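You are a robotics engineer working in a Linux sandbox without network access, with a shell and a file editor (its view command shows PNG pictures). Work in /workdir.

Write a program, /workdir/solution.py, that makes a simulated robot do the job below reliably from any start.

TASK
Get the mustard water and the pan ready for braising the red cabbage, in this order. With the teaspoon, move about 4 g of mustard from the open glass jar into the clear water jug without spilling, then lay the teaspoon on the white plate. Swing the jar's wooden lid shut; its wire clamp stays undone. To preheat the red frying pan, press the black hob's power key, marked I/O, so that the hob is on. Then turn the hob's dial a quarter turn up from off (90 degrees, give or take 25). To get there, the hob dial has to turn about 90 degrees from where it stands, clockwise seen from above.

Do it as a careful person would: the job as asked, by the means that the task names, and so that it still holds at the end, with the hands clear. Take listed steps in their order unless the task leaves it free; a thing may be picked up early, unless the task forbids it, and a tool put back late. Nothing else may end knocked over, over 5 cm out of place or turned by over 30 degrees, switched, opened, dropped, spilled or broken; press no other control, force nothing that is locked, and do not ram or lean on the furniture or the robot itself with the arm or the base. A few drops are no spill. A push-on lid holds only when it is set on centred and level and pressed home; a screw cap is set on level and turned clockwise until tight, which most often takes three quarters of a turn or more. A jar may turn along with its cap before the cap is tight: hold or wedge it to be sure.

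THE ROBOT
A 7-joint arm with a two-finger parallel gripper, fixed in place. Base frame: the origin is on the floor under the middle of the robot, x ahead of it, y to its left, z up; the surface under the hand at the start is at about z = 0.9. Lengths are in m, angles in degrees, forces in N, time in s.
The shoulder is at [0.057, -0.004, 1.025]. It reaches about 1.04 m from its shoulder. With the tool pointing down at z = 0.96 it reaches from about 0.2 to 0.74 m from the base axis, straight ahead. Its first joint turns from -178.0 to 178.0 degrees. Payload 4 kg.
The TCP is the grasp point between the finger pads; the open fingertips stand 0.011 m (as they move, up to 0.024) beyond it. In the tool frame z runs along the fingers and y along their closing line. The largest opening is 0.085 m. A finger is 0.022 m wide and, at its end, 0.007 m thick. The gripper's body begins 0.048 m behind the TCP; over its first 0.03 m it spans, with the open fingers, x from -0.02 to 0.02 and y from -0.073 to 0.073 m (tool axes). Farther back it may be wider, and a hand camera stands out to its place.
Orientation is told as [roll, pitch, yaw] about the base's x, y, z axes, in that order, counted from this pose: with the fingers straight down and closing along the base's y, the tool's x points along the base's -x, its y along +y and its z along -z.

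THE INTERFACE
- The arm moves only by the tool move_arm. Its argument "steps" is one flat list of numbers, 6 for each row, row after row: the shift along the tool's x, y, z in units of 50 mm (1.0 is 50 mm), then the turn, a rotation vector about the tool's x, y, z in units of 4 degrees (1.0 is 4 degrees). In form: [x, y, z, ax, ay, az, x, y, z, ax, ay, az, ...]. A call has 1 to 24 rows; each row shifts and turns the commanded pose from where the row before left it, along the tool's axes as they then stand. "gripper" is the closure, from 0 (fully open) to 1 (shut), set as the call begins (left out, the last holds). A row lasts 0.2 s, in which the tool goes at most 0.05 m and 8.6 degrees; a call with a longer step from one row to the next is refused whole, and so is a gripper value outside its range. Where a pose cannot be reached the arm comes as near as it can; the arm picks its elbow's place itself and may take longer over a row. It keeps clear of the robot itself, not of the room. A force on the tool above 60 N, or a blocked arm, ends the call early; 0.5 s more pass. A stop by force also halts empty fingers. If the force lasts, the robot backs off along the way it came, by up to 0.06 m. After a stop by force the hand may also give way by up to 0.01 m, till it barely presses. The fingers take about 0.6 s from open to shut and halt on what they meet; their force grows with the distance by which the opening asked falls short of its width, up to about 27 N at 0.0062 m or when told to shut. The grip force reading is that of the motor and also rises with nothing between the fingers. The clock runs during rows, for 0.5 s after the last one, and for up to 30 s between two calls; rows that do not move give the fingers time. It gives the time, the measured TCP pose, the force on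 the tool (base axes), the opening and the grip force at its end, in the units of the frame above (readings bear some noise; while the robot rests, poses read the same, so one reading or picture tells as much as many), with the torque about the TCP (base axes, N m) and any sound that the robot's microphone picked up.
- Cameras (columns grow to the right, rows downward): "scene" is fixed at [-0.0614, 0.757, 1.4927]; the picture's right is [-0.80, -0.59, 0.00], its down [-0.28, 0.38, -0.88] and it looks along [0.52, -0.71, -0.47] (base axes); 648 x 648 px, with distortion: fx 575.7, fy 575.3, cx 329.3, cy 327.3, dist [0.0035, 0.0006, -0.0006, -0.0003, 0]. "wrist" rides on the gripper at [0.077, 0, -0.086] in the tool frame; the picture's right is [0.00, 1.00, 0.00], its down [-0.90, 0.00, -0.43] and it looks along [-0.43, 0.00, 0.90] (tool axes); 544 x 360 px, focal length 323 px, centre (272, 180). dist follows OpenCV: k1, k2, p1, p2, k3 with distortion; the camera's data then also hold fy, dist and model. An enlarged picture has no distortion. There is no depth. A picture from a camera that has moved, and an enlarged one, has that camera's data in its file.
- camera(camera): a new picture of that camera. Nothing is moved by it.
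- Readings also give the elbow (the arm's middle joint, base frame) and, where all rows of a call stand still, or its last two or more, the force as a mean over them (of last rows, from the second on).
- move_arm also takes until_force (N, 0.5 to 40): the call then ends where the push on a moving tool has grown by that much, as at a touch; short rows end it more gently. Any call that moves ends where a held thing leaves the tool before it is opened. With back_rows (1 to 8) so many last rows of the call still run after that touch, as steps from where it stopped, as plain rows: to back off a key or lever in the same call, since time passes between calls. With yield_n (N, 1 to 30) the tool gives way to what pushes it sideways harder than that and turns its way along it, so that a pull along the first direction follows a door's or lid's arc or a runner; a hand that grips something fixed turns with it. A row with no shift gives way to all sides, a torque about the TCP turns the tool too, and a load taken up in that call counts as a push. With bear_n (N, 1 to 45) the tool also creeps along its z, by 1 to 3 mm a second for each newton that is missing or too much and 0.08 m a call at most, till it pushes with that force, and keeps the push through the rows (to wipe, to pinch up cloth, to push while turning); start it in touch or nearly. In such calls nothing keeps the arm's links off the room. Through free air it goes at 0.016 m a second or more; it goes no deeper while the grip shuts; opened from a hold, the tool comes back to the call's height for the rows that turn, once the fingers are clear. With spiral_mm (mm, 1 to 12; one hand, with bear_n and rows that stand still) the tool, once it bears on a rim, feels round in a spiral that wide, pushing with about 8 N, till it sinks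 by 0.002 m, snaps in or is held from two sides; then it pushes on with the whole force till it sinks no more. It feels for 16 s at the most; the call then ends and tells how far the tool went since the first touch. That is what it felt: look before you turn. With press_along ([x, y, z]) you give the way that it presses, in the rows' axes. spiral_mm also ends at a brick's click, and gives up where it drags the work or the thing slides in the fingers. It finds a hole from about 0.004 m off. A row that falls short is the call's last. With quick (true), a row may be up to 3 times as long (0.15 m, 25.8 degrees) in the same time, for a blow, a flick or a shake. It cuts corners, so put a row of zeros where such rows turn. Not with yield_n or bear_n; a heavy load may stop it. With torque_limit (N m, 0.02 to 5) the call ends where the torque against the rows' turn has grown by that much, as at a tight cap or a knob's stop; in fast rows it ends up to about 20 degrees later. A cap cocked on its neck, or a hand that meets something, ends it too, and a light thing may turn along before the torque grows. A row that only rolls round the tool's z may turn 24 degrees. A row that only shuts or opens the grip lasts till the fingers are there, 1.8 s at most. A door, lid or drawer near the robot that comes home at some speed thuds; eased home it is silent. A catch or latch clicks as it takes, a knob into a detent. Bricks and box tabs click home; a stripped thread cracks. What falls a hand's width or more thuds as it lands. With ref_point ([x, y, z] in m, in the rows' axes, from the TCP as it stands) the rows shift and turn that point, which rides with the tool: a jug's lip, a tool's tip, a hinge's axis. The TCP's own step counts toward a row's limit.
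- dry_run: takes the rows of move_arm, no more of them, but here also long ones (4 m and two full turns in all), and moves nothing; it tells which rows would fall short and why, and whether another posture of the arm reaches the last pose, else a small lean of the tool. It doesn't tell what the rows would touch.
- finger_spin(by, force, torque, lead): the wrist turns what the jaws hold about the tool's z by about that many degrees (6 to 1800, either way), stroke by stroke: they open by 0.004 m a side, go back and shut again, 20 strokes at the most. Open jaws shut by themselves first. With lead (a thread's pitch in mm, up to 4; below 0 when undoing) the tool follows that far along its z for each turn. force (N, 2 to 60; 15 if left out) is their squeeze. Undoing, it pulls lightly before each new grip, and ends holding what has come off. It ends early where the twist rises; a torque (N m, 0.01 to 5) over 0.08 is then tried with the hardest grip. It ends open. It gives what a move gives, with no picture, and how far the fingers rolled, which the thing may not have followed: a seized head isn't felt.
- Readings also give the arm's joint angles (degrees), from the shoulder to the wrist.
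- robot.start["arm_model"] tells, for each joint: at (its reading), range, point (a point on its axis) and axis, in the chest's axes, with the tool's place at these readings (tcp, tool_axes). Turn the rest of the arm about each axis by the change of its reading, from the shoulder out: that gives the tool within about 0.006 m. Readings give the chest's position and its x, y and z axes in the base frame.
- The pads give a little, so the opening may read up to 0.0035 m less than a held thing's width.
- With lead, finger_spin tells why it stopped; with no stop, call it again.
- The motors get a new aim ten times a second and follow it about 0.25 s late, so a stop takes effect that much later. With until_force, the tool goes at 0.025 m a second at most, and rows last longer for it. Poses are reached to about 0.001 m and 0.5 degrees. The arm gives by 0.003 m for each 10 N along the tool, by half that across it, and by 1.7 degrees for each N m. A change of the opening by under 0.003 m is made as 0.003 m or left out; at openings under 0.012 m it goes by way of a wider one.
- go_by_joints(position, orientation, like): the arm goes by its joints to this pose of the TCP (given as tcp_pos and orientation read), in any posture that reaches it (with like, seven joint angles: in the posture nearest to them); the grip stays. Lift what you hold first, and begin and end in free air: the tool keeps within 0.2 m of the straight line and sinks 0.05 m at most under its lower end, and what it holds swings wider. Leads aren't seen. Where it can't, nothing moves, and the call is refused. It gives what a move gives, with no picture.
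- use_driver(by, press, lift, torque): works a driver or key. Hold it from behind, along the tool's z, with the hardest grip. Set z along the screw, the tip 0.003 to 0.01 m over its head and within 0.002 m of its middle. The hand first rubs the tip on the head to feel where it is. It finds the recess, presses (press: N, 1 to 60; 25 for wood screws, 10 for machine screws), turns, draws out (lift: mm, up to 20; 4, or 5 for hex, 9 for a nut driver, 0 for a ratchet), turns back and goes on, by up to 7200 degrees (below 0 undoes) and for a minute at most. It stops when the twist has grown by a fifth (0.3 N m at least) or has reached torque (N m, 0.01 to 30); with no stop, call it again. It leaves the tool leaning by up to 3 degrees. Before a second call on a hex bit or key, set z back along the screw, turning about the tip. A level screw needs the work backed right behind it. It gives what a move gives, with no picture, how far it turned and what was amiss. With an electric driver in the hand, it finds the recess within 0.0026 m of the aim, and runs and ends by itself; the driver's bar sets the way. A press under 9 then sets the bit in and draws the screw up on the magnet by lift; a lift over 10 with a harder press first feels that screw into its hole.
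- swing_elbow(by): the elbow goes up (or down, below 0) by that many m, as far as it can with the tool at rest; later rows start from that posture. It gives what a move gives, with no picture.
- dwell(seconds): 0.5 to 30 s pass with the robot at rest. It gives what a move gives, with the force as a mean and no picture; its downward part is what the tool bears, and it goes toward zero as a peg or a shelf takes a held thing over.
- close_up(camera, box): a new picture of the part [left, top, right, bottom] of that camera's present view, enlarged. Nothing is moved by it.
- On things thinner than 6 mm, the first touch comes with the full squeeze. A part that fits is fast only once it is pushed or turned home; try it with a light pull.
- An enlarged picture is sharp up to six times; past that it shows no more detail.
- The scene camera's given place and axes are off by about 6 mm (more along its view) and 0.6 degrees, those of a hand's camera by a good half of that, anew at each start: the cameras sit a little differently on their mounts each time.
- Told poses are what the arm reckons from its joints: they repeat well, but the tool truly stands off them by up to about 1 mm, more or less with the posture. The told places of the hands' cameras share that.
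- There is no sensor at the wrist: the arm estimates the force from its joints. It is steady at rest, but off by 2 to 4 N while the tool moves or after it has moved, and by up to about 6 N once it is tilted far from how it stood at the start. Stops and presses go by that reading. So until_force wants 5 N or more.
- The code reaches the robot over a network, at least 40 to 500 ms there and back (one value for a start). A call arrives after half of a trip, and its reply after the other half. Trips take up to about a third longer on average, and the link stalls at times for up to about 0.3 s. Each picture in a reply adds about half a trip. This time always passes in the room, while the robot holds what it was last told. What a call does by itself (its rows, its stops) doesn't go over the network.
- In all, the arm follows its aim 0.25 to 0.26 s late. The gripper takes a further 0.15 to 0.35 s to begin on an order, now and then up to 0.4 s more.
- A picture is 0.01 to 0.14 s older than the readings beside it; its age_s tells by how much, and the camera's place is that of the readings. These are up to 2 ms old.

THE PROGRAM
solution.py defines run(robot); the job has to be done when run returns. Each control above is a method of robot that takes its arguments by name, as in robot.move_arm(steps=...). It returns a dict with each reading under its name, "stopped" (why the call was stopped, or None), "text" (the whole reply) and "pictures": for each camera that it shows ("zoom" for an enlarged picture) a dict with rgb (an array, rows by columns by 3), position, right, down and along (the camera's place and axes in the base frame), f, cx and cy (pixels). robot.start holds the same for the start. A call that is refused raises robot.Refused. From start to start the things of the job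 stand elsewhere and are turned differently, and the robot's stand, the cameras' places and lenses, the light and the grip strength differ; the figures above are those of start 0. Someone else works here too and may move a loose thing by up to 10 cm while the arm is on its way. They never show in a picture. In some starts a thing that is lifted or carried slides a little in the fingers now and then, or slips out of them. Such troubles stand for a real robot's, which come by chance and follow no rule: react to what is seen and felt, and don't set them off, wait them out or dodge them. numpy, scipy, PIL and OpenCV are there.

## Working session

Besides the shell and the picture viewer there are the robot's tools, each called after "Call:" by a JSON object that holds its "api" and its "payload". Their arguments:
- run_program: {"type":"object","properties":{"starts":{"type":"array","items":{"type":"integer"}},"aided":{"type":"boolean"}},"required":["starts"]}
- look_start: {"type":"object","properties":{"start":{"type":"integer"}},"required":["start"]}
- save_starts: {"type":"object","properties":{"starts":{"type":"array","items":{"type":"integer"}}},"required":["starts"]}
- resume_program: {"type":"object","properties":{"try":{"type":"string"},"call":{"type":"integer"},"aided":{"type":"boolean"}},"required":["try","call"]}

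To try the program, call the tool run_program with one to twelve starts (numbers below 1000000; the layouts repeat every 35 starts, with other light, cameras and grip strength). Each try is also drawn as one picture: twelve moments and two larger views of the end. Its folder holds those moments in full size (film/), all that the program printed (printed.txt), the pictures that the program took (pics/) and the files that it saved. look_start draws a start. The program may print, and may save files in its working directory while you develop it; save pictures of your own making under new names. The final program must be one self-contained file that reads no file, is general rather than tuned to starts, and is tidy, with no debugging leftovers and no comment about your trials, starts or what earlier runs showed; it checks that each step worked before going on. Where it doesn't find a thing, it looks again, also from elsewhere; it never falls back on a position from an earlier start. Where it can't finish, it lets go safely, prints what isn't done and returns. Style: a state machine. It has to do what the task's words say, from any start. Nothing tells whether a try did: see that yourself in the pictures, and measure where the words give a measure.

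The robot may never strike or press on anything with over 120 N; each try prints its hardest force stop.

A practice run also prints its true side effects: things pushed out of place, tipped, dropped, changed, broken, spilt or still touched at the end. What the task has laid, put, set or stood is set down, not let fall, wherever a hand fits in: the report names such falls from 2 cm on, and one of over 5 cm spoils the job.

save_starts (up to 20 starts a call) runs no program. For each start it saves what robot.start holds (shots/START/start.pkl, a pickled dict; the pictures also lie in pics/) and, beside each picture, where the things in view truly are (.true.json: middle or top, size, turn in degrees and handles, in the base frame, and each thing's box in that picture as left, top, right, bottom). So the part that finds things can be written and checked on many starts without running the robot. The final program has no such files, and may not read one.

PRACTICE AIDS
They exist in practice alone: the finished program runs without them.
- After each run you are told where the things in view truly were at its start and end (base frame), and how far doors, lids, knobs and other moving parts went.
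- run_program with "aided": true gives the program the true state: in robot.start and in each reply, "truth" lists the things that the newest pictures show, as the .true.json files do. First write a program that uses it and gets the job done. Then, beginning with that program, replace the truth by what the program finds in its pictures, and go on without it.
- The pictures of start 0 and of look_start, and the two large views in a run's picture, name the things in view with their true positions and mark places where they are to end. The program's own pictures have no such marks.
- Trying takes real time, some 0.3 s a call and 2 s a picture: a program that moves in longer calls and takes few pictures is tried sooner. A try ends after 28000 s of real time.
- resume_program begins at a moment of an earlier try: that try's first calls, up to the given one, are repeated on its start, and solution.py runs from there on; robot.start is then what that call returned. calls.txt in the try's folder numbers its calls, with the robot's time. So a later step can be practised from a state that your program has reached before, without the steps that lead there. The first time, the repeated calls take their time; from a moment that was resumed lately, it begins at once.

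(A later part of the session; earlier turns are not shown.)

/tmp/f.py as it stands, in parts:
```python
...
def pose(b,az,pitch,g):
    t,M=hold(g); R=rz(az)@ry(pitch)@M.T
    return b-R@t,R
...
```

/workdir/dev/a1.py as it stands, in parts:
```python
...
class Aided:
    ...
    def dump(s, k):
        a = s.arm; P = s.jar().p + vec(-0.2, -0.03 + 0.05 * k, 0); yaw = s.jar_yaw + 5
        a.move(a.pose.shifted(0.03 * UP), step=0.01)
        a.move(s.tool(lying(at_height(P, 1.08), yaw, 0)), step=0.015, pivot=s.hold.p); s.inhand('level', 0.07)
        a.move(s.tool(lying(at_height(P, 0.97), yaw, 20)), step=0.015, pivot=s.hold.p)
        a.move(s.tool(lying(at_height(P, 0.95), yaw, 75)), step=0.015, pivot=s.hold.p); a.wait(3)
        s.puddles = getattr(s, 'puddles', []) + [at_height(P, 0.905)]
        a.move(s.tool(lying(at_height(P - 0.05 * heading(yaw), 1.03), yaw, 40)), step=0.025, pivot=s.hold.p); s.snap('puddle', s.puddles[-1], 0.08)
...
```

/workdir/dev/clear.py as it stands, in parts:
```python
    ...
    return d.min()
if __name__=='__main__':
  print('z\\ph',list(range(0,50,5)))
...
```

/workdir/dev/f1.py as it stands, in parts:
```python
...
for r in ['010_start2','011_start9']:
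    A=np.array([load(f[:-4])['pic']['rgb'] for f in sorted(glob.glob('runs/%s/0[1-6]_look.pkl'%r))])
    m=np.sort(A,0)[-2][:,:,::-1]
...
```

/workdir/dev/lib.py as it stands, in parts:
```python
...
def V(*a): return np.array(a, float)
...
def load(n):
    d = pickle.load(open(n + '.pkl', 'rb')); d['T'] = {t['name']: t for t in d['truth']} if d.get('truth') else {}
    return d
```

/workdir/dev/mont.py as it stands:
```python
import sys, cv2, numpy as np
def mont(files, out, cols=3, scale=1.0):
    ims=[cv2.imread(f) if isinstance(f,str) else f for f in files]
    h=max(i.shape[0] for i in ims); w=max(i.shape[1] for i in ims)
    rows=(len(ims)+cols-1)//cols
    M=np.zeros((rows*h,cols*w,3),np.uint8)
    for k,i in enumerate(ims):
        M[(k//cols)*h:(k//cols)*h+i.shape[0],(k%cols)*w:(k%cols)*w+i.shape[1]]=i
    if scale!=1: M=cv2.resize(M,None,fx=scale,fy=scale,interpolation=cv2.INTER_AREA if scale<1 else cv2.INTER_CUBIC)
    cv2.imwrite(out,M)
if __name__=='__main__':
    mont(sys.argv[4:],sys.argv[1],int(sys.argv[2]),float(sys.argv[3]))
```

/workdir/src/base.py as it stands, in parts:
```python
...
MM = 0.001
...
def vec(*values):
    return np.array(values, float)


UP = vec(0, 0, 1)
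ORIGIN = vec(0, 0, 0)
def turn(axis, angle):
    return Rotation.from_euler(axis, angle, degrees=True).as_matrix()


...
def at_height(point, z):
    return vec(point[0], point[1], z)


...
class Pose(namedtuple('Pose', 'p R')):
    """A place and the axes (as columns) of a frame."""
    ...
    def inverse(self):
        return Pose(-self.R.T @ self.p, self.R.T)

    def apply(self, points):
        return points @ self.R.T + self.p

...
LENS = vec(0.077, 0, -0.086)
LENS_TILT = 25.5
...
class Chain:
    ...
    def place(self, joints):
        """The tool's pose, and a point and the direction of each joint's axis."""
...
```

View /workdir/view/a.png

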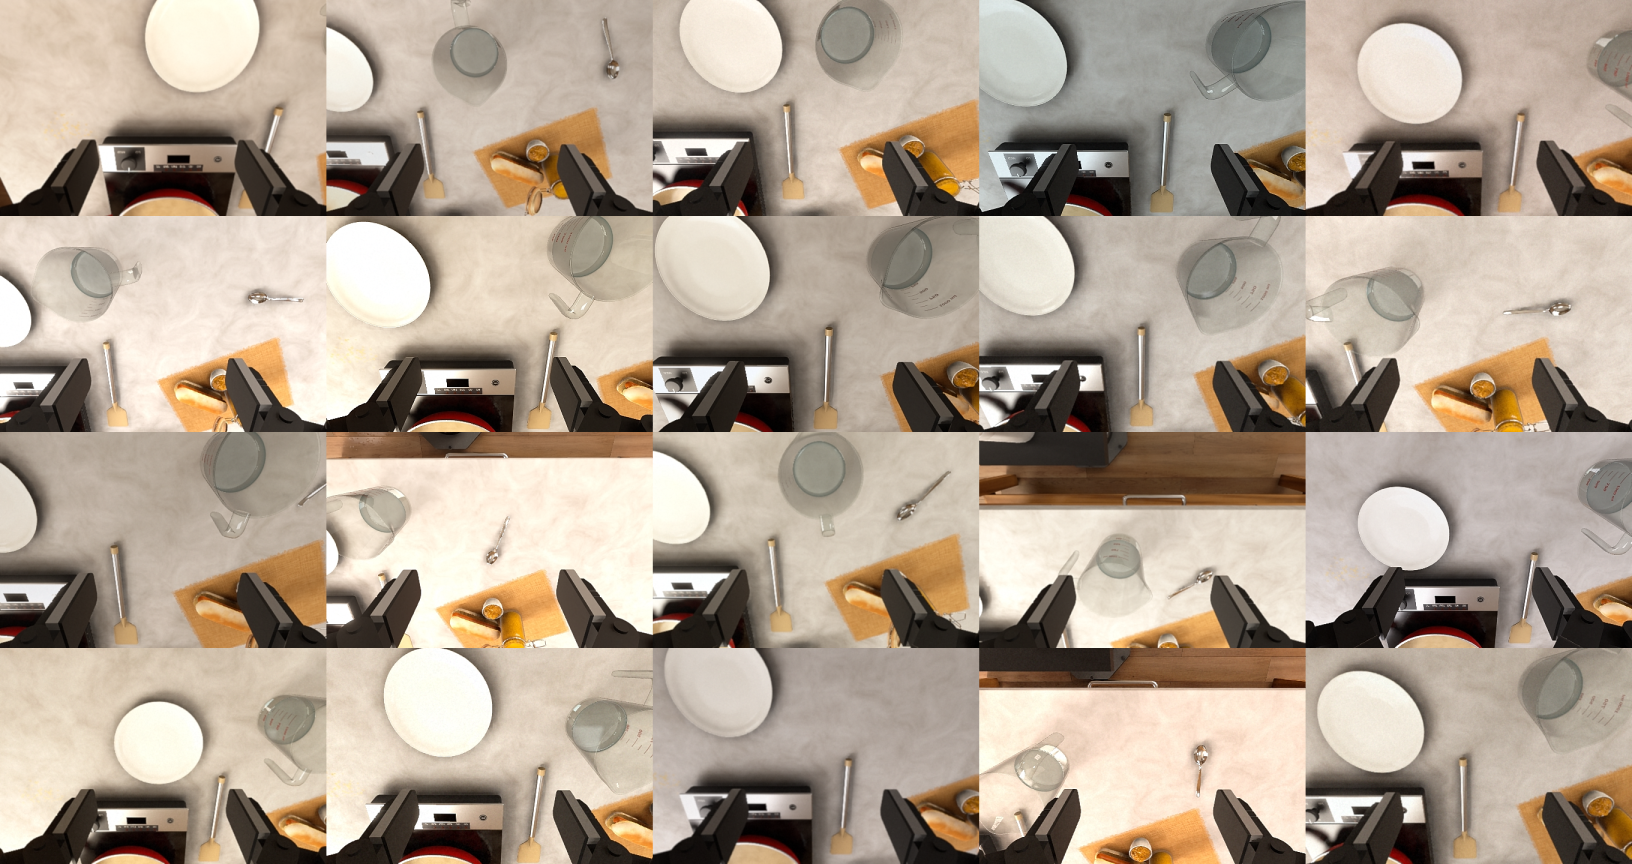

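```bash
cd /workdir && cat > dev/f2.py <<'E'
import sys; sys.path.insert(0,'dev')
from lib import *
import glob
from scipy import ndimage, optimize
t=np.radians(25.5); R0=np.c_[[0,1,0],[-np.cos(t),0,-np.sin(t)],[-np.sin(t),0,np.cos(t)]]; P0=V(0.077,0,-0.086)
def proj(c,P):
    R=R0@Rot.from_rotvec(c[3:],degrees=True).as_matrix(); q=(P/1000-P0-c[:3]/1000)@R
    return q[:,:2]/q[:,2:]*323.4+[271.5,179.5]
def edges(g):
    a,b,y0,y1,y2,zt,zb=g
    E=[((a,y1,zb+3),(a,y1,zt-3)),((a,y2,zt-11),(a,y2,zb+2)),((a,y2-1,zb),(a,y1+1,zb)),((-b,y0,zt-4),(-b,y0,zt-24)),((b-3,y0,zt),(-b+4,y0,zt))]
    out=[]
    for s in (1,-1):
        for p,q in E:
            p=V(*p)*[1,s,1]; q=V(*q)*[1,s,1]
            out.append(np.linspace(p,q,12))
    return out
g0=V(11,11,42.6,44,49.6,11,-26.5)
ims={}
for r in sorted(glob.glob('runs/01*')+glob.glob('runs/009*')):
    A=np.array([load(f[:-4])['pic']['rgb'] for f in sorted(glob.glob(r+'/0[1-6]_look.pkl'))])
    ims[r[5:]]=np.sort(A,0)[-2].mean(2)
if __name__=='__main__':
    from mont import mont
    out=[]
    for k in list(ims)[:4]:
        m=cv2.resize((255*(ims[k]/255)**0.6).astype(np.uint8),None,fx=3,fy=3,interpolation=cv2.INTER_CUBIC); m=cv2.cvtColor(m,8)
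        for e in edges(g0):
            for u in proj(np.zeros(6),e): cv2.circle(m,tuple(((u+0.5)*3).astype(int).tolist()),1,(0,0,255),-1)
        out.append(m[660:])
    mont(out,'view/a.png',1)
E
python3 dev/f2.py
```

```text
(no output)
```

View /workdir/view/a.png

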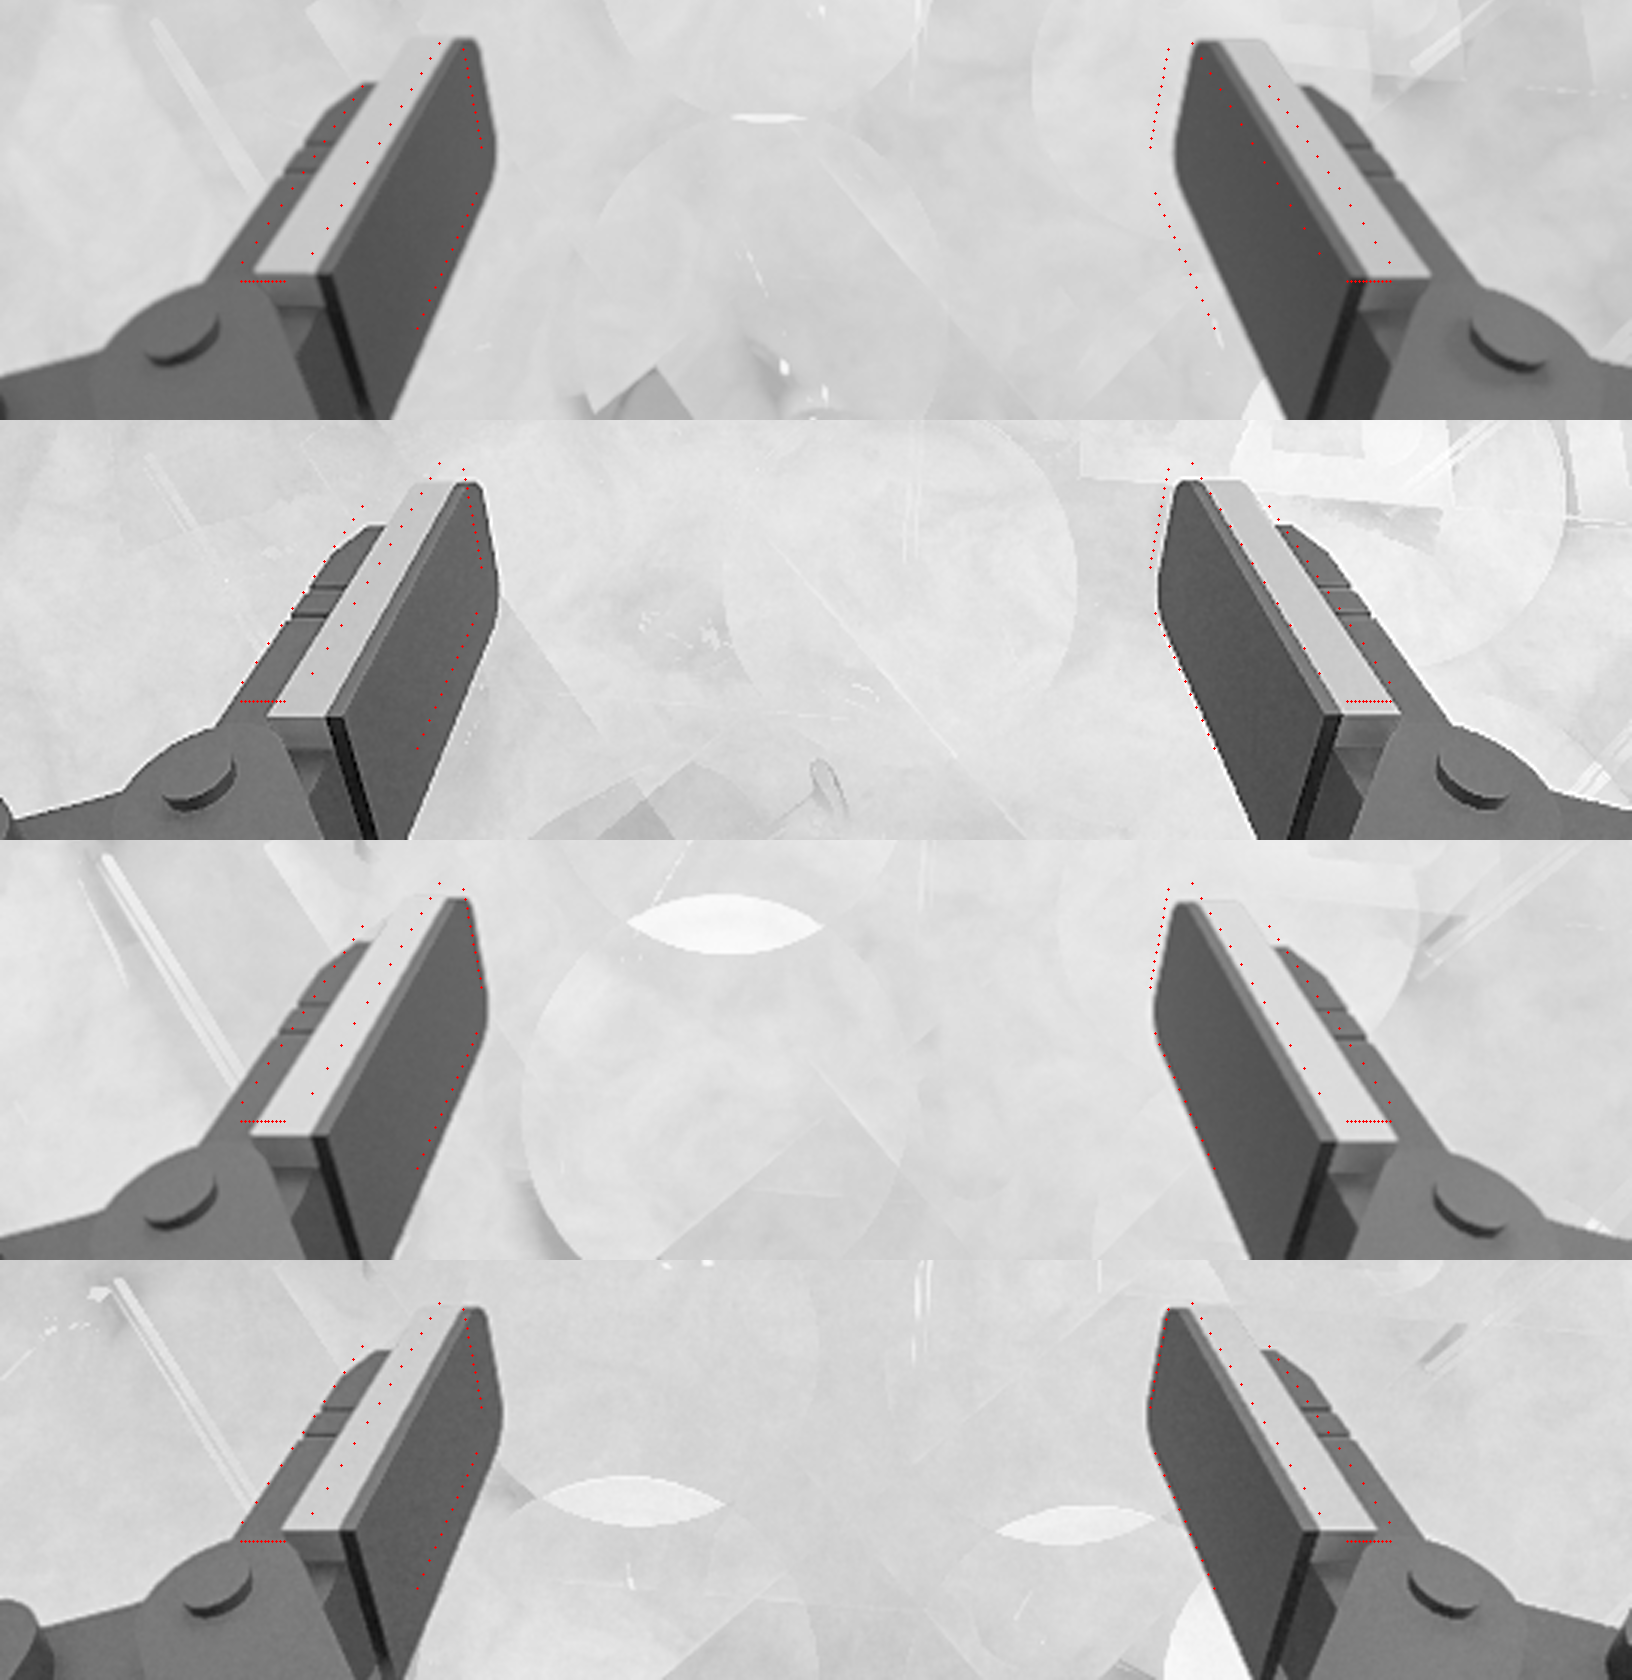

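```bash
cd /workdir && cat > dev/f3.py <<'E'
import sys; sys.path.insert(0,'dev')
from f2 import *
def search(score, spread, rounds=14, tries=240):
    rng=np.random.default_rng(0); mean=np.zeros(len(spread)); root=np.diag(spread)
    for _ in range(rounds):
        tr=mean+rng.standard_normal((tries,len(spread)))@root
        b=tr[np.argsort(score(tr))[-tries//10:]]
        root=np.linalg.cholesky((b-mean).T@(b-mean)/len(b)+1e-10*np.eye(len(spread))).T; mean=b.mean(0)
    return mean
def normals(uv,k):
    t=uv[-1]-uv[0]; t/=np.linalg.norm(t); n=V(t[1],-t[0]); return n*(1 if k<5 else -1)
def samp(im,uv): return ndimage.map_coordinates(im,[uv[...,1],uv[...,0]],order=1,mode='nearest')
C={}; obs={}
for k,im in ims.items():
    c=np.zeros(6)
    for blur,sp in ((4,3),(1.5,0.7)):
        b=ndimage.gaussian_filter(im,blur); E=edges(g0)
        def one(c):
            s=0
            for j,e in enumerate(E):
                uv=proj(c,e); n=normals(uv,j); s+=(samp(b,uv+blur*n)-samp(b,uv-blur*n)).mean()*SG[j%5]
            return s
        SG=[1,-1,-1,1,1]
        if blur==4 and k==list(ims)[0]:
            pass
        SG=[-1,-1,-1,1,1] if False else SG
        # sign found from a hand-picked good fit
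        SG=getattr(sys,'SG',[1,1,1,-1,-1])
        c=c+np.r_[search(lambda T: np.array([one(c+np.r_[t[:3],0,0,t[3]]) for t in T]), V(sp,sp,sp,sp/6),8,80)][[0,1,2,3,3,3]]*[1,1,1,0,0,1]
    C[k]=c
    b=ndimage.gaussian_filter(im,0.7); O=[]; vals=[]
    for j,e in enumerate(edges(g0)):
        uv=proj(c,e); n=normals(uv,j); d=np.arange(-3,3.01,0.05)
        pr=np.array([(samp(b,uv+(x+0.7)*n)-samp(b,uv+(x-0.7)*n)) for x in d])*SG[j%5]
        w=np.maximum(pr-0.6*pr.max(0),0); x=(w*d[:,None]).sum(0)/(w.sum(0)+1e-9)
        O.append(uv+x[:,None]*n); vals.append(pr.max(0).mean())
    obs[k]=O; print(k,c.round(2),np.round(vals))
pickle.dump((C,obs),open('dev/fobs.pkl','wb'))
E
python3 - <<'E'
import sys; sys.path.insert(0,'/workdir/dev')
from f2 import *
for j,e in enumerate(edges(g0)):
    uv=proj(np.zeros(6),e); t=uv[-1]-uv[0]; t/=np.linalg.norm(t); print(j,uv[0],uv[-1],V(t[1],-t[0])*(1 if j<5 else -1))
E
```

```text
0 [439.2518 304.0316] [397.1402 234.0466] [-0.8568  0.5156]
1 [422.7753 248.2652] [462.6358 307.03  ] [ 0.8276 -0.5614]
2 [462.8993 313.2244] [448.7215 313.2244] [0. 1.]
3 [384.5868 284.0654] [404.2585 329.0876] [ 0.9163 -0.4004]
4 [388.9937 236.0922] [382.8607 268.5299] [0.9826 0.1858]
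5 [103.7482 304.0316] [145.8598 234.0466] [0.8568 0.5156]
6 [120.2247 248.2652] [ 80.3642 307.03  ] [-0.8276 -0.5614]
7 [ 80.1007 313.2244] [ 94.2785 313.2244] [-0.  1.]
8 [158.4132 284.0654] [138.7415 329.0876] [-0.9163 -0.4004]
9 [154.0063 236.0922] [160.1393 268.5299] [-0.9826  0.1858]
```

```bash
cd /workdir && sed -i "s/SG=getattr(sys,'SG',\[1,1,1,-1,-1\])/SG=[-1]*5/" dev/f3.py && python3 dev/f3.py && cat > dev/f4.py <<'E'
import sys; sys.path.insert(0,'dev')
from f2 import *
C,obs=pickle.load(open('dev/fobs.pkl','rb')); K=[k for k in C if k not in('009_start3','011_start1','011_start4')]
def res1(c,g,O):
    r=[]
    for e,o in zip(edges(g),O):
        uv=proj(c,e); t=uv[-1]-uv[0]; t/=np.linalg.norm(t); r.append((o-uv[0])@V(t[1],-t[0]))
    return np.concatenate(r)
def res(x):
    g=x[:7]; cs=x[7:].reshape(-1,6)
    return np.concatenate([np.r_[res1(c,g,obs[k])/0.15/3,c[:3]/2,c[3:]/0.2] for c,k in zip(cs,K)]+[[(g[0]+g[1]-22)/0.3,(g[0]-g[1])/0.1,(g[2]-42.6)/0.1,(g[5]-11)/0.3]])
x0=np.r_[g0,np.concatenate([C[k] for k in K])]
s=optimize.least_squares(res,x0,loss='soft_l1')
print(s.x[:7])
for k,c in zip(K,s.x[7:].reshape(-1,6)): r=res1(c,s.x[:7],obs[k]); print(k,c.round(2),r.std().round(3),r.reshape(10,-1).mean(1).round(2))
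print(s.x[7:].reshape(-1,6).mean(0), s.x[7:].reshape(-1,6).std(0))
E
python3 dev/f4.py
```

```text
009_start0 [-1.35 -2.53  0.67  0.    0.   -0.3 ] [51. 48. 56. 74. 76. 52. 51. 51. 71. 71.]
009_start3 [ 2.93 -1.56 -0.99  0.    0.    0.06] [ 73.  68.  84. 117.  99.  69.  68.  76.  88. 110.]
010_start1 [ 2.14 -0.87  0.06  0.    0.   -0.31] [64. 63. 75. 87. 86. 65. 64. 75. 81. 81.]
010_start2 [ 3.34 -1.28 -4.1   0.    0.    0.16] [62. 62. 88. 89. 87. 62. 61. 82. 79. 82.]
010_start3 [ 2.91 -1.57 -0.97  0.    0.    0.05] [ 75.  67.  87. 117. 109.  74.  72.  77.  90. 103.]
010_start4 [ 0.39 -0.43 -0.72  0.    0.    0.46] [51. 49. 59. 74. 72. 52. 50. 59. 65. 68.]
010_start5 [0.55 3.21 0.06 0.   0.   0.16] [ 69.  66.  75.  95. 105.  69.  67.  72.  97.  96.]
010_start6 [ 3.56  2.31 -5.03  0.    0.   -0.04] [ 87.  82. 100. 121. 112.  86.  87.  91. 106. 109.]
011_start1 [ 2.14 -0.88  0.06  0.    0.   -0.32] [59. 57. 66. 87. 87. 60. 58. 66. 73. 79.]
011_start10 [-3.13 -2.36  4.35  0.    0.    0.02] [58. 54. 71. 87. 89. 59. 57. 61. 80. 84.]
011_start4 [ 0.39 -0.45 -0.7   0.    0.    0.44] [50. 46. 55. 77. 78. 50. 49. 54. 65. 67.]
011_start7 [-3.18 -2.64  8.68  0.    0.   -0.14] [ 75.  70.  84. 102. 103.  75.  72.  86.  86.  90.]
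011_start8 [ 3.03 -2.68 -0.38  0.    0.    0.  ] [ 71.  67.  77. 108. 104.  70.  68.  80.  92.  90.]
011_start9 [ 1.59  1.83 -1.35  0.    0.    0.  ] [66. 63. 81. 99. 98. 68. 65. 75. 88. 88.]
[ 10.969   10.9733  42.5767  43.9365  49.0958  11.0159 -26.3796]
009_start0 [-1.64 -1.47  1.04 -0.05 -0.41 -0.07] 0.449 [ 0.26 -0.11 -0.02  0.22  0.07 -0.29 -0.38  0.   -0.13 -0.02]
010_start1 [ 1.83 -0.98  0.37 -0.05  0.05 -0.33] 0.199 [ 0.13 -0.04  0.02  0.09 -0.   -0.12  0.    0.01 -0.11  0.01]
010_start2 [ 2.88 -1.24 -3.56 -0.06  0.02 -0.03] 0.238 [ 0.11 -0.06  0.02  0.04 -0.02 -0.06  0.04 -0.   -0.03  0.03]
010_start3 [ 2.42 -1.36 -0.72  0.1  -0.06  0.14] 0.349 [-0.1   0.11 -0.01 -0.17 -0.    0.07  0.03 -0.04  0.14  0.07]
010_start4 [-0.23 -0.42 -0.46  0.19 -0.01  0.44] 0.468 [ 0.31 -0.12 -0.02  0.19  0.08 -0.29 -0.32  0.02 -0.05 -0.09]
010_start5 [-0.36  2.55 -0.03  0.41  0.29  0.11] 0.469 [ 0.13  0.18 -0.03 -0.13  0.09 -0.12 -0.18 -0.01  0.06 -0.03]
010_start6 [ 3.21  2.62 -4.57 -0.04 -0.11  0.03] 0.411 [-0.12  0.12 -0.01 -0.12  0.    0.09 -0.16 -0.03  0.16  0.06]
011_start10 [-3.3  -2.15  4.67 -0.1  -0.07  0.08] 0.471 [ 0.09  0.24  0.    0.03  0.02 -0.08 -0.29 -0.01  0.03  0.  ]
011_start7 [-3.82 -2.75  8.66  0.25  0.05 -0.17] 0.263 [-0.03  0.01  0.01 -0.1   0.05  0.02  0.1   0.02  0.08 -0.06]
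011_start8 [ 2.72 -2.63  0.04 -0.02 -0.01  0.02] 0.431 [ 0.13  0.27  0.03  0.08 -0.04 -0.11  0.14  0.01 -0.03 -0.02]
011_start9 [ 1.05  1.59 -1.29  0.15  0.1  -0.01] 0.467 [ 0.15  0.23  0.01  0.03  0.02 -0.2  -0.25  0.04  0.02 -0.11]
[ 0.434  -0.5659  0.3759  0.0709 -0.0149  0.0188] [2.3853 1.8617 3.4702 0.1552 0.1602 0.1839]
```

```bash
cd /workdir && cat > src/vision.py <<'E'


# ---------------------------------------------------------------------------------------------------------- pictures

SIGHT = turn('y', -LENS_TILT) @ UP
MOUNT = Pose(LENS, turn('y', -LENS_TILT) @ turn('z', 90))       # the wrist camera's nominal pose in the tool frame
FOCAL, PICTURE = 323.4, vec(544, 360)

# Edges of the right finger when it is open (tool frame, mm), each with its darker side on its left.
FINGER_EDGES = [((11, 43.95, -23), (11, 43.95, 8)), ((11, 49.1, 0), (11, 49.1, -24)),
                ((11, 48.1, -26.4), (11, 45, -26.4)), ((-11, 42.6, 7), (-11, 42.6, -13)),
                ((8, 42.6, 11), (-7, 42.6, 11))]


def search(score, spread, rounds=12, tries=240):
    """The offsets that score best, by rounds of random tries that close in on the best among them."""
    rng = np.random.default_rng(0)
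    mean, root = np.zeros(len(spread)), np.diag(spread)
    for _ in range(rounds):
        trials = mean + rng.standard_normal((tries, len(spread))) @ root
        best = trials[np.argsort(score(trials))[-tries // 10:]] - mean
        root = np.linalg.cholesky(best.T @ best / len(best) + 1e-10 * np.eye(len(spread))).T
        mean = mean + best.mean(axis=0)
    return mean


def offset_pose(offset):
    """A shift (mm) and a rotation vector (degrees) as a pose."""
    return Pose(offset[:3] * MM, Rotation.from_rotvec(offset[3:], degrees=True).as_matrix())


def displaced(points, offsets):
    """The points once for each of the offsets."""
    turns = Rotation.from_rotvec(offsets[:, 3:], degrees=True).as_matrix()
    moved = points.reshape(-1, 3) @ turns.transpose(0, 2, 1) + offsets[:, None, :3] * MM
    return moved.reshape(-1, *points.shape)


def refine(score, pose, spread, leash=0.0):
    """The pose near the given one that scores best; score takes a function that places points once for each try."""
    spread = np.array(spread, float)
    axes = np.eye(6)[spread > 0]

    def rate(trials):
        offsets = trials * (axes @ spread) @ axes
        return score(lambda points: pose.apply(displaced(points, offsets))) - leash * (trials ** 2).sum(axis=1)

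    best = search(rate, np.ones(len(axes)), rounds=4 + 2 * len(axes))
    return pose @ offset_pose(best * (axes @ spread) @ axes)


def blurred(image, sigma):
    return cv2.GaussianBlur(image, (0, 0), sigma)


def circle(radius, z=0.0, count=72):
    """Points counterclockwise around the z axis."""
    angles = np.linspace(0, 2 * np.pi, count, endpoint=False)
    return np.c_[radius * np.cos(angles), radius * np.sin(angles), np.full(count, z)]


class View:
    """A picture, the pose of the camera that took it, and which of its pixels are hidden."""

    def __init__(self, rgb, eye, focal, centre):
        self.rgb, self.eye, self.focal, self.centre = rgb.astype(np.float32), eye, focal, centre - 0.5
        self.hidden = np.zeros(rgb.shape[:2], np.uint8)

    def pixels(self, points):
        seen = (points - self.eye.p) @ self.eye.R
        return seen[..., :2] / np.maximum(seen[..., 2:], 1e-3) * self.focal + self.centre

    def hide(self, points):
        hull = cv2.convexHull(np.clip(self.pixels(points), -3000, 3000).astype(np.int32))
        cv2.fillConvexPoly(self.hidden, hull, 1)

    def masked(self, image):
        image = image.astype(np.float32)
        image[self.hidden > 0] = np.nan
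        return image

    @staticmethod
    def read(image, pixels):
        """The image's values at the pixels; not a number outside of it."""
        grid = pixels.reshape(len(pixels), -1, 2).astype(np.float32)
        values = cv2.remap(image, grid, None, cv2.INTER_LINEAR, borderValue=(np.nan,) * 4)
        return values.reshape(pixels.shape[:-1] + image.shape[2:])

    def beside(self, image, lines, *gaps):
        """The image's values at some distances (pixels) to the right of lines of points."""
        pixels = self.pixels(lines)
        along = np.gradient(pixels, axis=-2)
        right = along[..., ::-1] * vec(-1, 1) / (np.linalg.norm(along, axis=-1, keepdims=True) + 1e-9)
        return [self.read(image, pixels + gap * right) for gap in gaps]

    def step(self, image, lines, gap):
        """By how much the image's values grow across lines of points, from their left to their right."""
        left, right = self.beside(image, lines, -gap, gap)
        return np.nan_to_num(right - left)


def total(values):
    """One mean for each try."""
    return np.nan_to_num(values).reshape(len(values), -1).mean(axis=1)


def calibrate(pictures):
    """The camera's true pose in the tool frame, from the open fingers in pictures of differing backgrounds."""
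    lightest = np.sort([picture.mean(axis=2) for picture in pictures], axis=0)[-2]
    view = View(lightest, Pose(ORIGIN, np.eye(3)), FOCAL, PICTURE / 2)
    right = np.array([np.linspace(a, b, 12) for a, b in FINGER_EDGES]) * MM
    edges = MOUNT.inverse().apply(np.concatenate([right, right[:, ::-1] * vec(1, -1, 1)]))
    tool = Pose(ORIGIN, np.eye(3))
    for blur, spread in ((5, (3, 3, 5, 0, 0, 0)), (2, (1, 1, 2, 0, 0, 0.3)), (1, (0.3, 0.3, 0.5, 0, 0, 0.2))):
        image = blurred(view.rgb, blur)
        tool = refine(lambda place: total(view.step(image, place(edges), blur)), tool, spread)
    return MOUNT @ tool.inverse()
E
cat > dev/vl.py <<'E'
import glob, pickle, time, sys, os
sys.path.insert(0,'/workdir/dev')
from mont import mont
exec(open('/workdir/src/base.py').read()+open('/workdir/src/vision.py').read(), globals())
np.set_printoptions(precision=2, suppress=True, linewidth=200)
def load(f):
    d=pickle.load(open(f,'rb')); d['T']={t['name']:t for t in d['truth']} if d.get('truth') else {}; d['tool']=Pose(d['p'],d['R']); return d
RUNS=sorted(glob.glob('/workdir/runs/009*')+glob.glob('/workdir/runs/01*'))
def files(run,name): return sorted(glob.glob('%s/[0-9]*_%s.pkl'%(run,name)))
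E
cat > dev/t1.py <<'E'
from vl import *
for r in RUNS:
    t=time.time(); m=calibrate([load(f)['pic']['rgb'] for f in files(r,'look')]); d=MOUNT.inverse()@m
    print(r[-11:], d.p*1000, Rotation.from_matrix(d.R).as_rotvec(degrees=True), round(time.time()-t,2))
print(MOUNT)
E
cd dev && python3 t1.py
```

```text
/009_start0 [-2.52  1.12  1.55] [-0.   0.  -0.3] 0.25
/009_start3 [-1.51 -2.1  -1.67] [0.  0.  0.1] 0.21
/010_start1 [-0.87 -1.76 -0.51] [-0.   -0.   -0.31] 0.23
/010_start2 [-1.17 -1.05 -4.45] [-0. -0. -0.] 0.23
/010_start3 [-1.51 -2.1  -1.67] [-0.   0.   0.1] 0.23
/010_start4 [-0.41  0.02 -0.23] [-0.   -0.    0.46] 0.22
/010_start5 [ 3.22 -0.33  0.25] [-0.   0.   0.2] 0.21
/010_start6 [ 2.35 -0.94 -5.51] [-0.  0. -0.] 0.2
/011_start1 [-0.88 -1.76 -0.52] [-0.   -0.   -0.32] 0.21
011_start10 [-2.35  1.09  5.57] [ 0. -0.  0.] 0.2
/011_start4 [-0.41  0.01 -0.23] [ 0.   -0.    0.47] 0.22
/011_start7 [-2.62 -0.69  9.53] [-0.   -0.   -0.14] 0.23
/011_start8 [-2.64 -2.52 -1.1 ] [0.   0.   0.02] 0.22
/011_start9 [ 1.82 -0.67 -1.56] [ 0. -0.  0.] 0.24
Pose(p=array([ 0.08,  0.  , -0.09]), R=array([[ 0.  , -0.9 , -0.43],
       [ 1.  ,  0.  ,  0.  ],
       [ 0.  , -0.43,  0.9 ]]))
```

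```bash
cd /workdir && cat >> src/vision.py <<'E'


def box(x, y, z):
    return np.array([(a, b, c) for a in x for b in y for c in z])


def wrist_view(picture, tool, width, mount, tint):
    """The view that a picture gives, in the counter's own colour and without the fingers."""
    view = View(picture['rgb'] / tint, tool @ mount, picture['f'], vec(picture['cx'], picture['cy']))
    y, z = width / 2 / MM, 25 - 13 * (width / 0.085) ** 2
    finger = box((-12, 12), (y - 1, y + 14), (z - 45, z))
    link = np.vstack([box((-15, 15), (y, y + 22), (z - 38, z - 60)), box((-20, 20), (y, 72), (-45, -55))])
    for part in finger, link:
        for side in 1, -1:
            view.hide(tool.apply(part * vec(1, side, 1) * MM))
    return view


def counter_tint(pictures):
    """The counter's colour, as the pictures show it."""
    colours = np.concatenate([picture[::4, ::4].reshape(-1, 3) for picture in pictures]).astype(float)
    pale = (colours.min(axis=1) > 0.7 * colours.max(axis=1)) & (colours.min(axis=1) > 70)
    return np.median(colours[pale], axis=0)
E
cat >> dev/vl.py <<'E'
CAL={}
def cal(run):
    if run not in CAL:
        fs=files(run,'look') or sorted(glob.glob(run+'/look?.pkl'))
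        P=[load(f)['pic']['rgb'] for f in fs]; CAL[run]=calibrate(P), counter_tint(P)
    return CAL[run]
def getview(f):
    d=load(f); v=wrist_view(d['pic'],d['tool'],d.get('width',0.0852),*cal(os.path.dirname(f))); v.d=d; v.T=d['T']; v.name=f[14:-4]; return v
RUNS8=sorted(glob.glob('/workdir/runs/008*'))
def show(img,lo=0,hi=1.4):
    img=np.nan_to_num(img,nan=lo); im=np.clip((img-lo)/(hi-lo)*255,0,255).astype(np.uint8)
    return np.ascontiguousarray(im[:,:,::-1]) if im.ndim==3 else cv2.cvtColor(im,8)
def dots(im,uv,c=(0,0,255),r=0):
    for u in np.reshape(uv,(-1,2)):
        if np.isfinite(u).all(): cv2.circle(im,(int(round(u[0])),int(round(u[1]))),r,c,-1)
    return im
def label(im,t): cv2.putText(im,t,(3,12),0,0.4,(255,0,0)); return im
def rect(v,img,c,half,res):
    g=np.arange(-half,half,res); P=np.stack(np.broadcast_arrays(c[0]-g[:,None],c[1]-g[None,:],c[2]),-1)
    return v.read(img,v.pixels(P))
def out(ims,cols,scale=1.0): mont(ims,'/workdir/view/a.png',cols,scale)
E
cat > dev/t2.py <<'E'
from vl import *
ims=[]
for f in ['009_start0/07_jug','009_start0/26_over_jug','011_start7/01_look']:
    v=getview('/workdir/runs/%s.pkl'%f); im=show(v.rgb); im[v.hidden>0,2]+=90; ims.append(cv2.resize(im,(300,200))); print(cal('/workdir/runs/'+f.split('/')[0])[1])
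ims+=ims[:2]
for r in RUNS[0],RUNS[3],RUNS[7],RUNS[9],RUNS[11]:
  for n in 'jar_z','over_jar':
    v=getview(files(r,n)[0]); c=at_height(v.T['clip-top mustard jar']['centre'],1.005)
    im=show(rect(v,v.rgb,c,0.045,0.0003))
    for rad,z,col in (0.0253,1.005,(255,0,0)),(0.030,1.0,(0,255,0)),(0.027,1.013,(0,0,255)):
        P=at_height(c,z)+circle(rad,0,24); Q=v.eye.p+(P-v.eye.p)*((1.005-v.eye.p[2])/(z-v.eye.p[2])); dots(im,(c-Q)[:,[1,0]]/0.0003+150,col,1)
    ims.append(label(im,v.name))
out(ims,5)
E
cd dev && python3 t2.py
```

```text
[211. 192. 173.]
[211. 192. 173.]
[210. 198. 183.]
```

View /workdir/view/a.png

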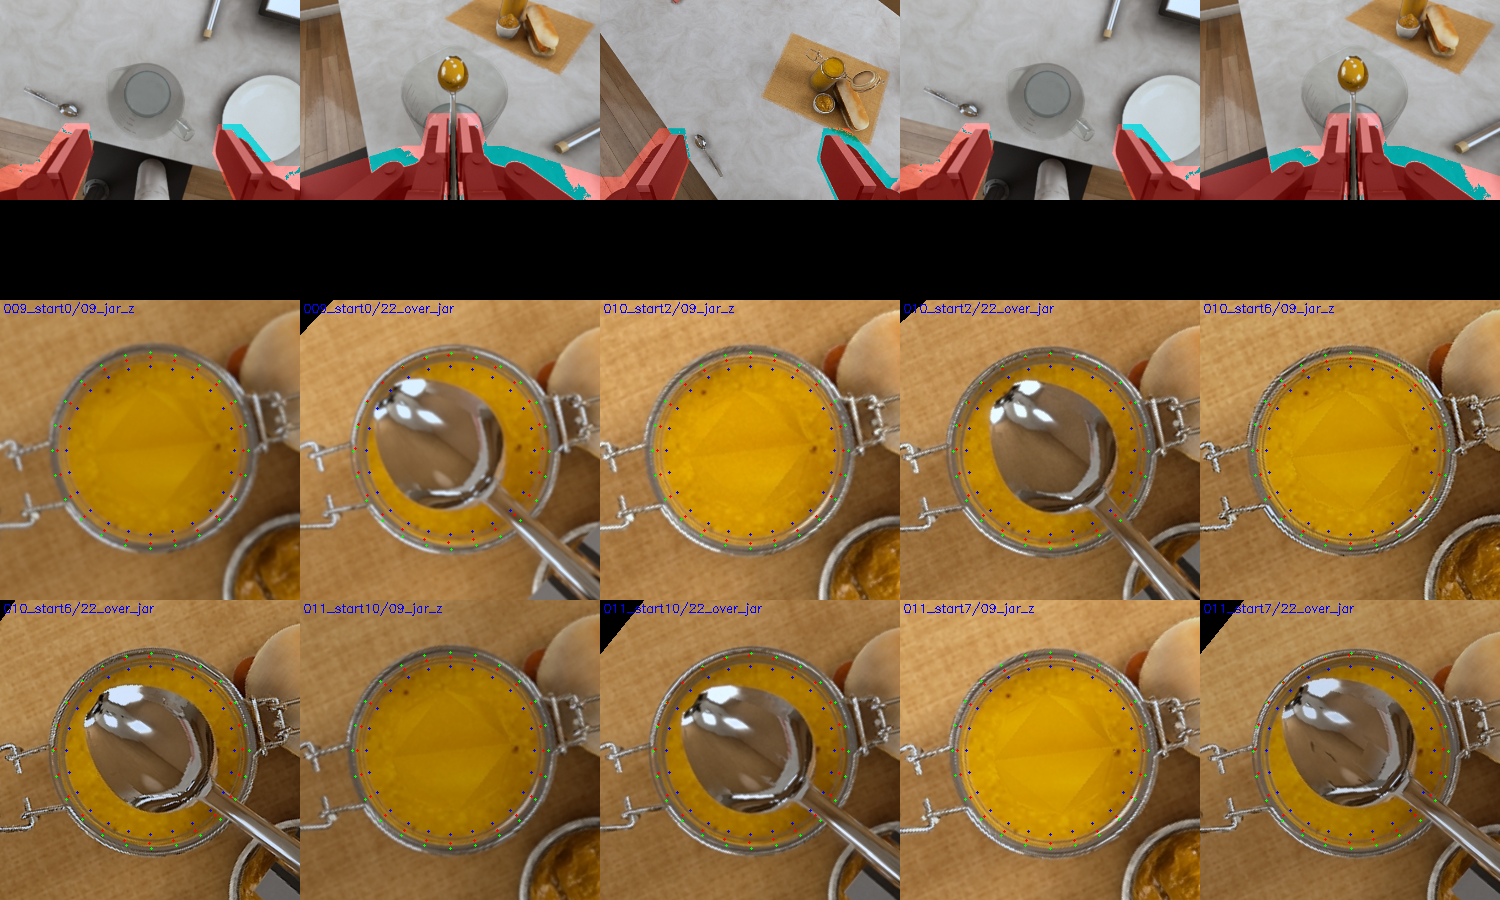

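```bash
cd /workdir/dev && cat > t3.py <<'E'
from vl import *
import warnings; warnings.simplefilter('ignore')
ims=[]
gx=np.arange(0.85,0.1,-0.003); gy=np.arange(0.8,-0.7,-0.003)
def G(z): return np.stack(np.broadcast_arrays(gx[:,None],gy[None,:],z),-1)
for r in RUNS[0],RUNS[1],RUNS[6],RUNS8[3],RUNS[13]:
    vs=[getview(f) for f in files(r,'look') or sorted(glob.glob(r+'/look?.pkl'))]
    def mos(fn,z,c=np.nanmean): return c([v.read(v.masked(fn(v)),v.pixels(G(z))) for v in vs],axis=0)
    ims.append(label(show(mos(lambda v:v.rgb,0.94)),r[-11:]))
    def teal(v): b=blurred(v.rgb,1.5); return (b[...,1]-b[...,0])/(b[...,1]+0.1)
    ims.append(show(mos(teal,0.94),-0.05,0.15))
    def gr(v):
        b=blurred(v.rgb,0.8).mean(2); return np.minimum(np.hypot(*np.gradient(b))/0.03,1)
    ims.append(show(mos(gr,0.908),0,1))
out(ims,3)
E
python3 t3.py
```

```text
(no output)
```

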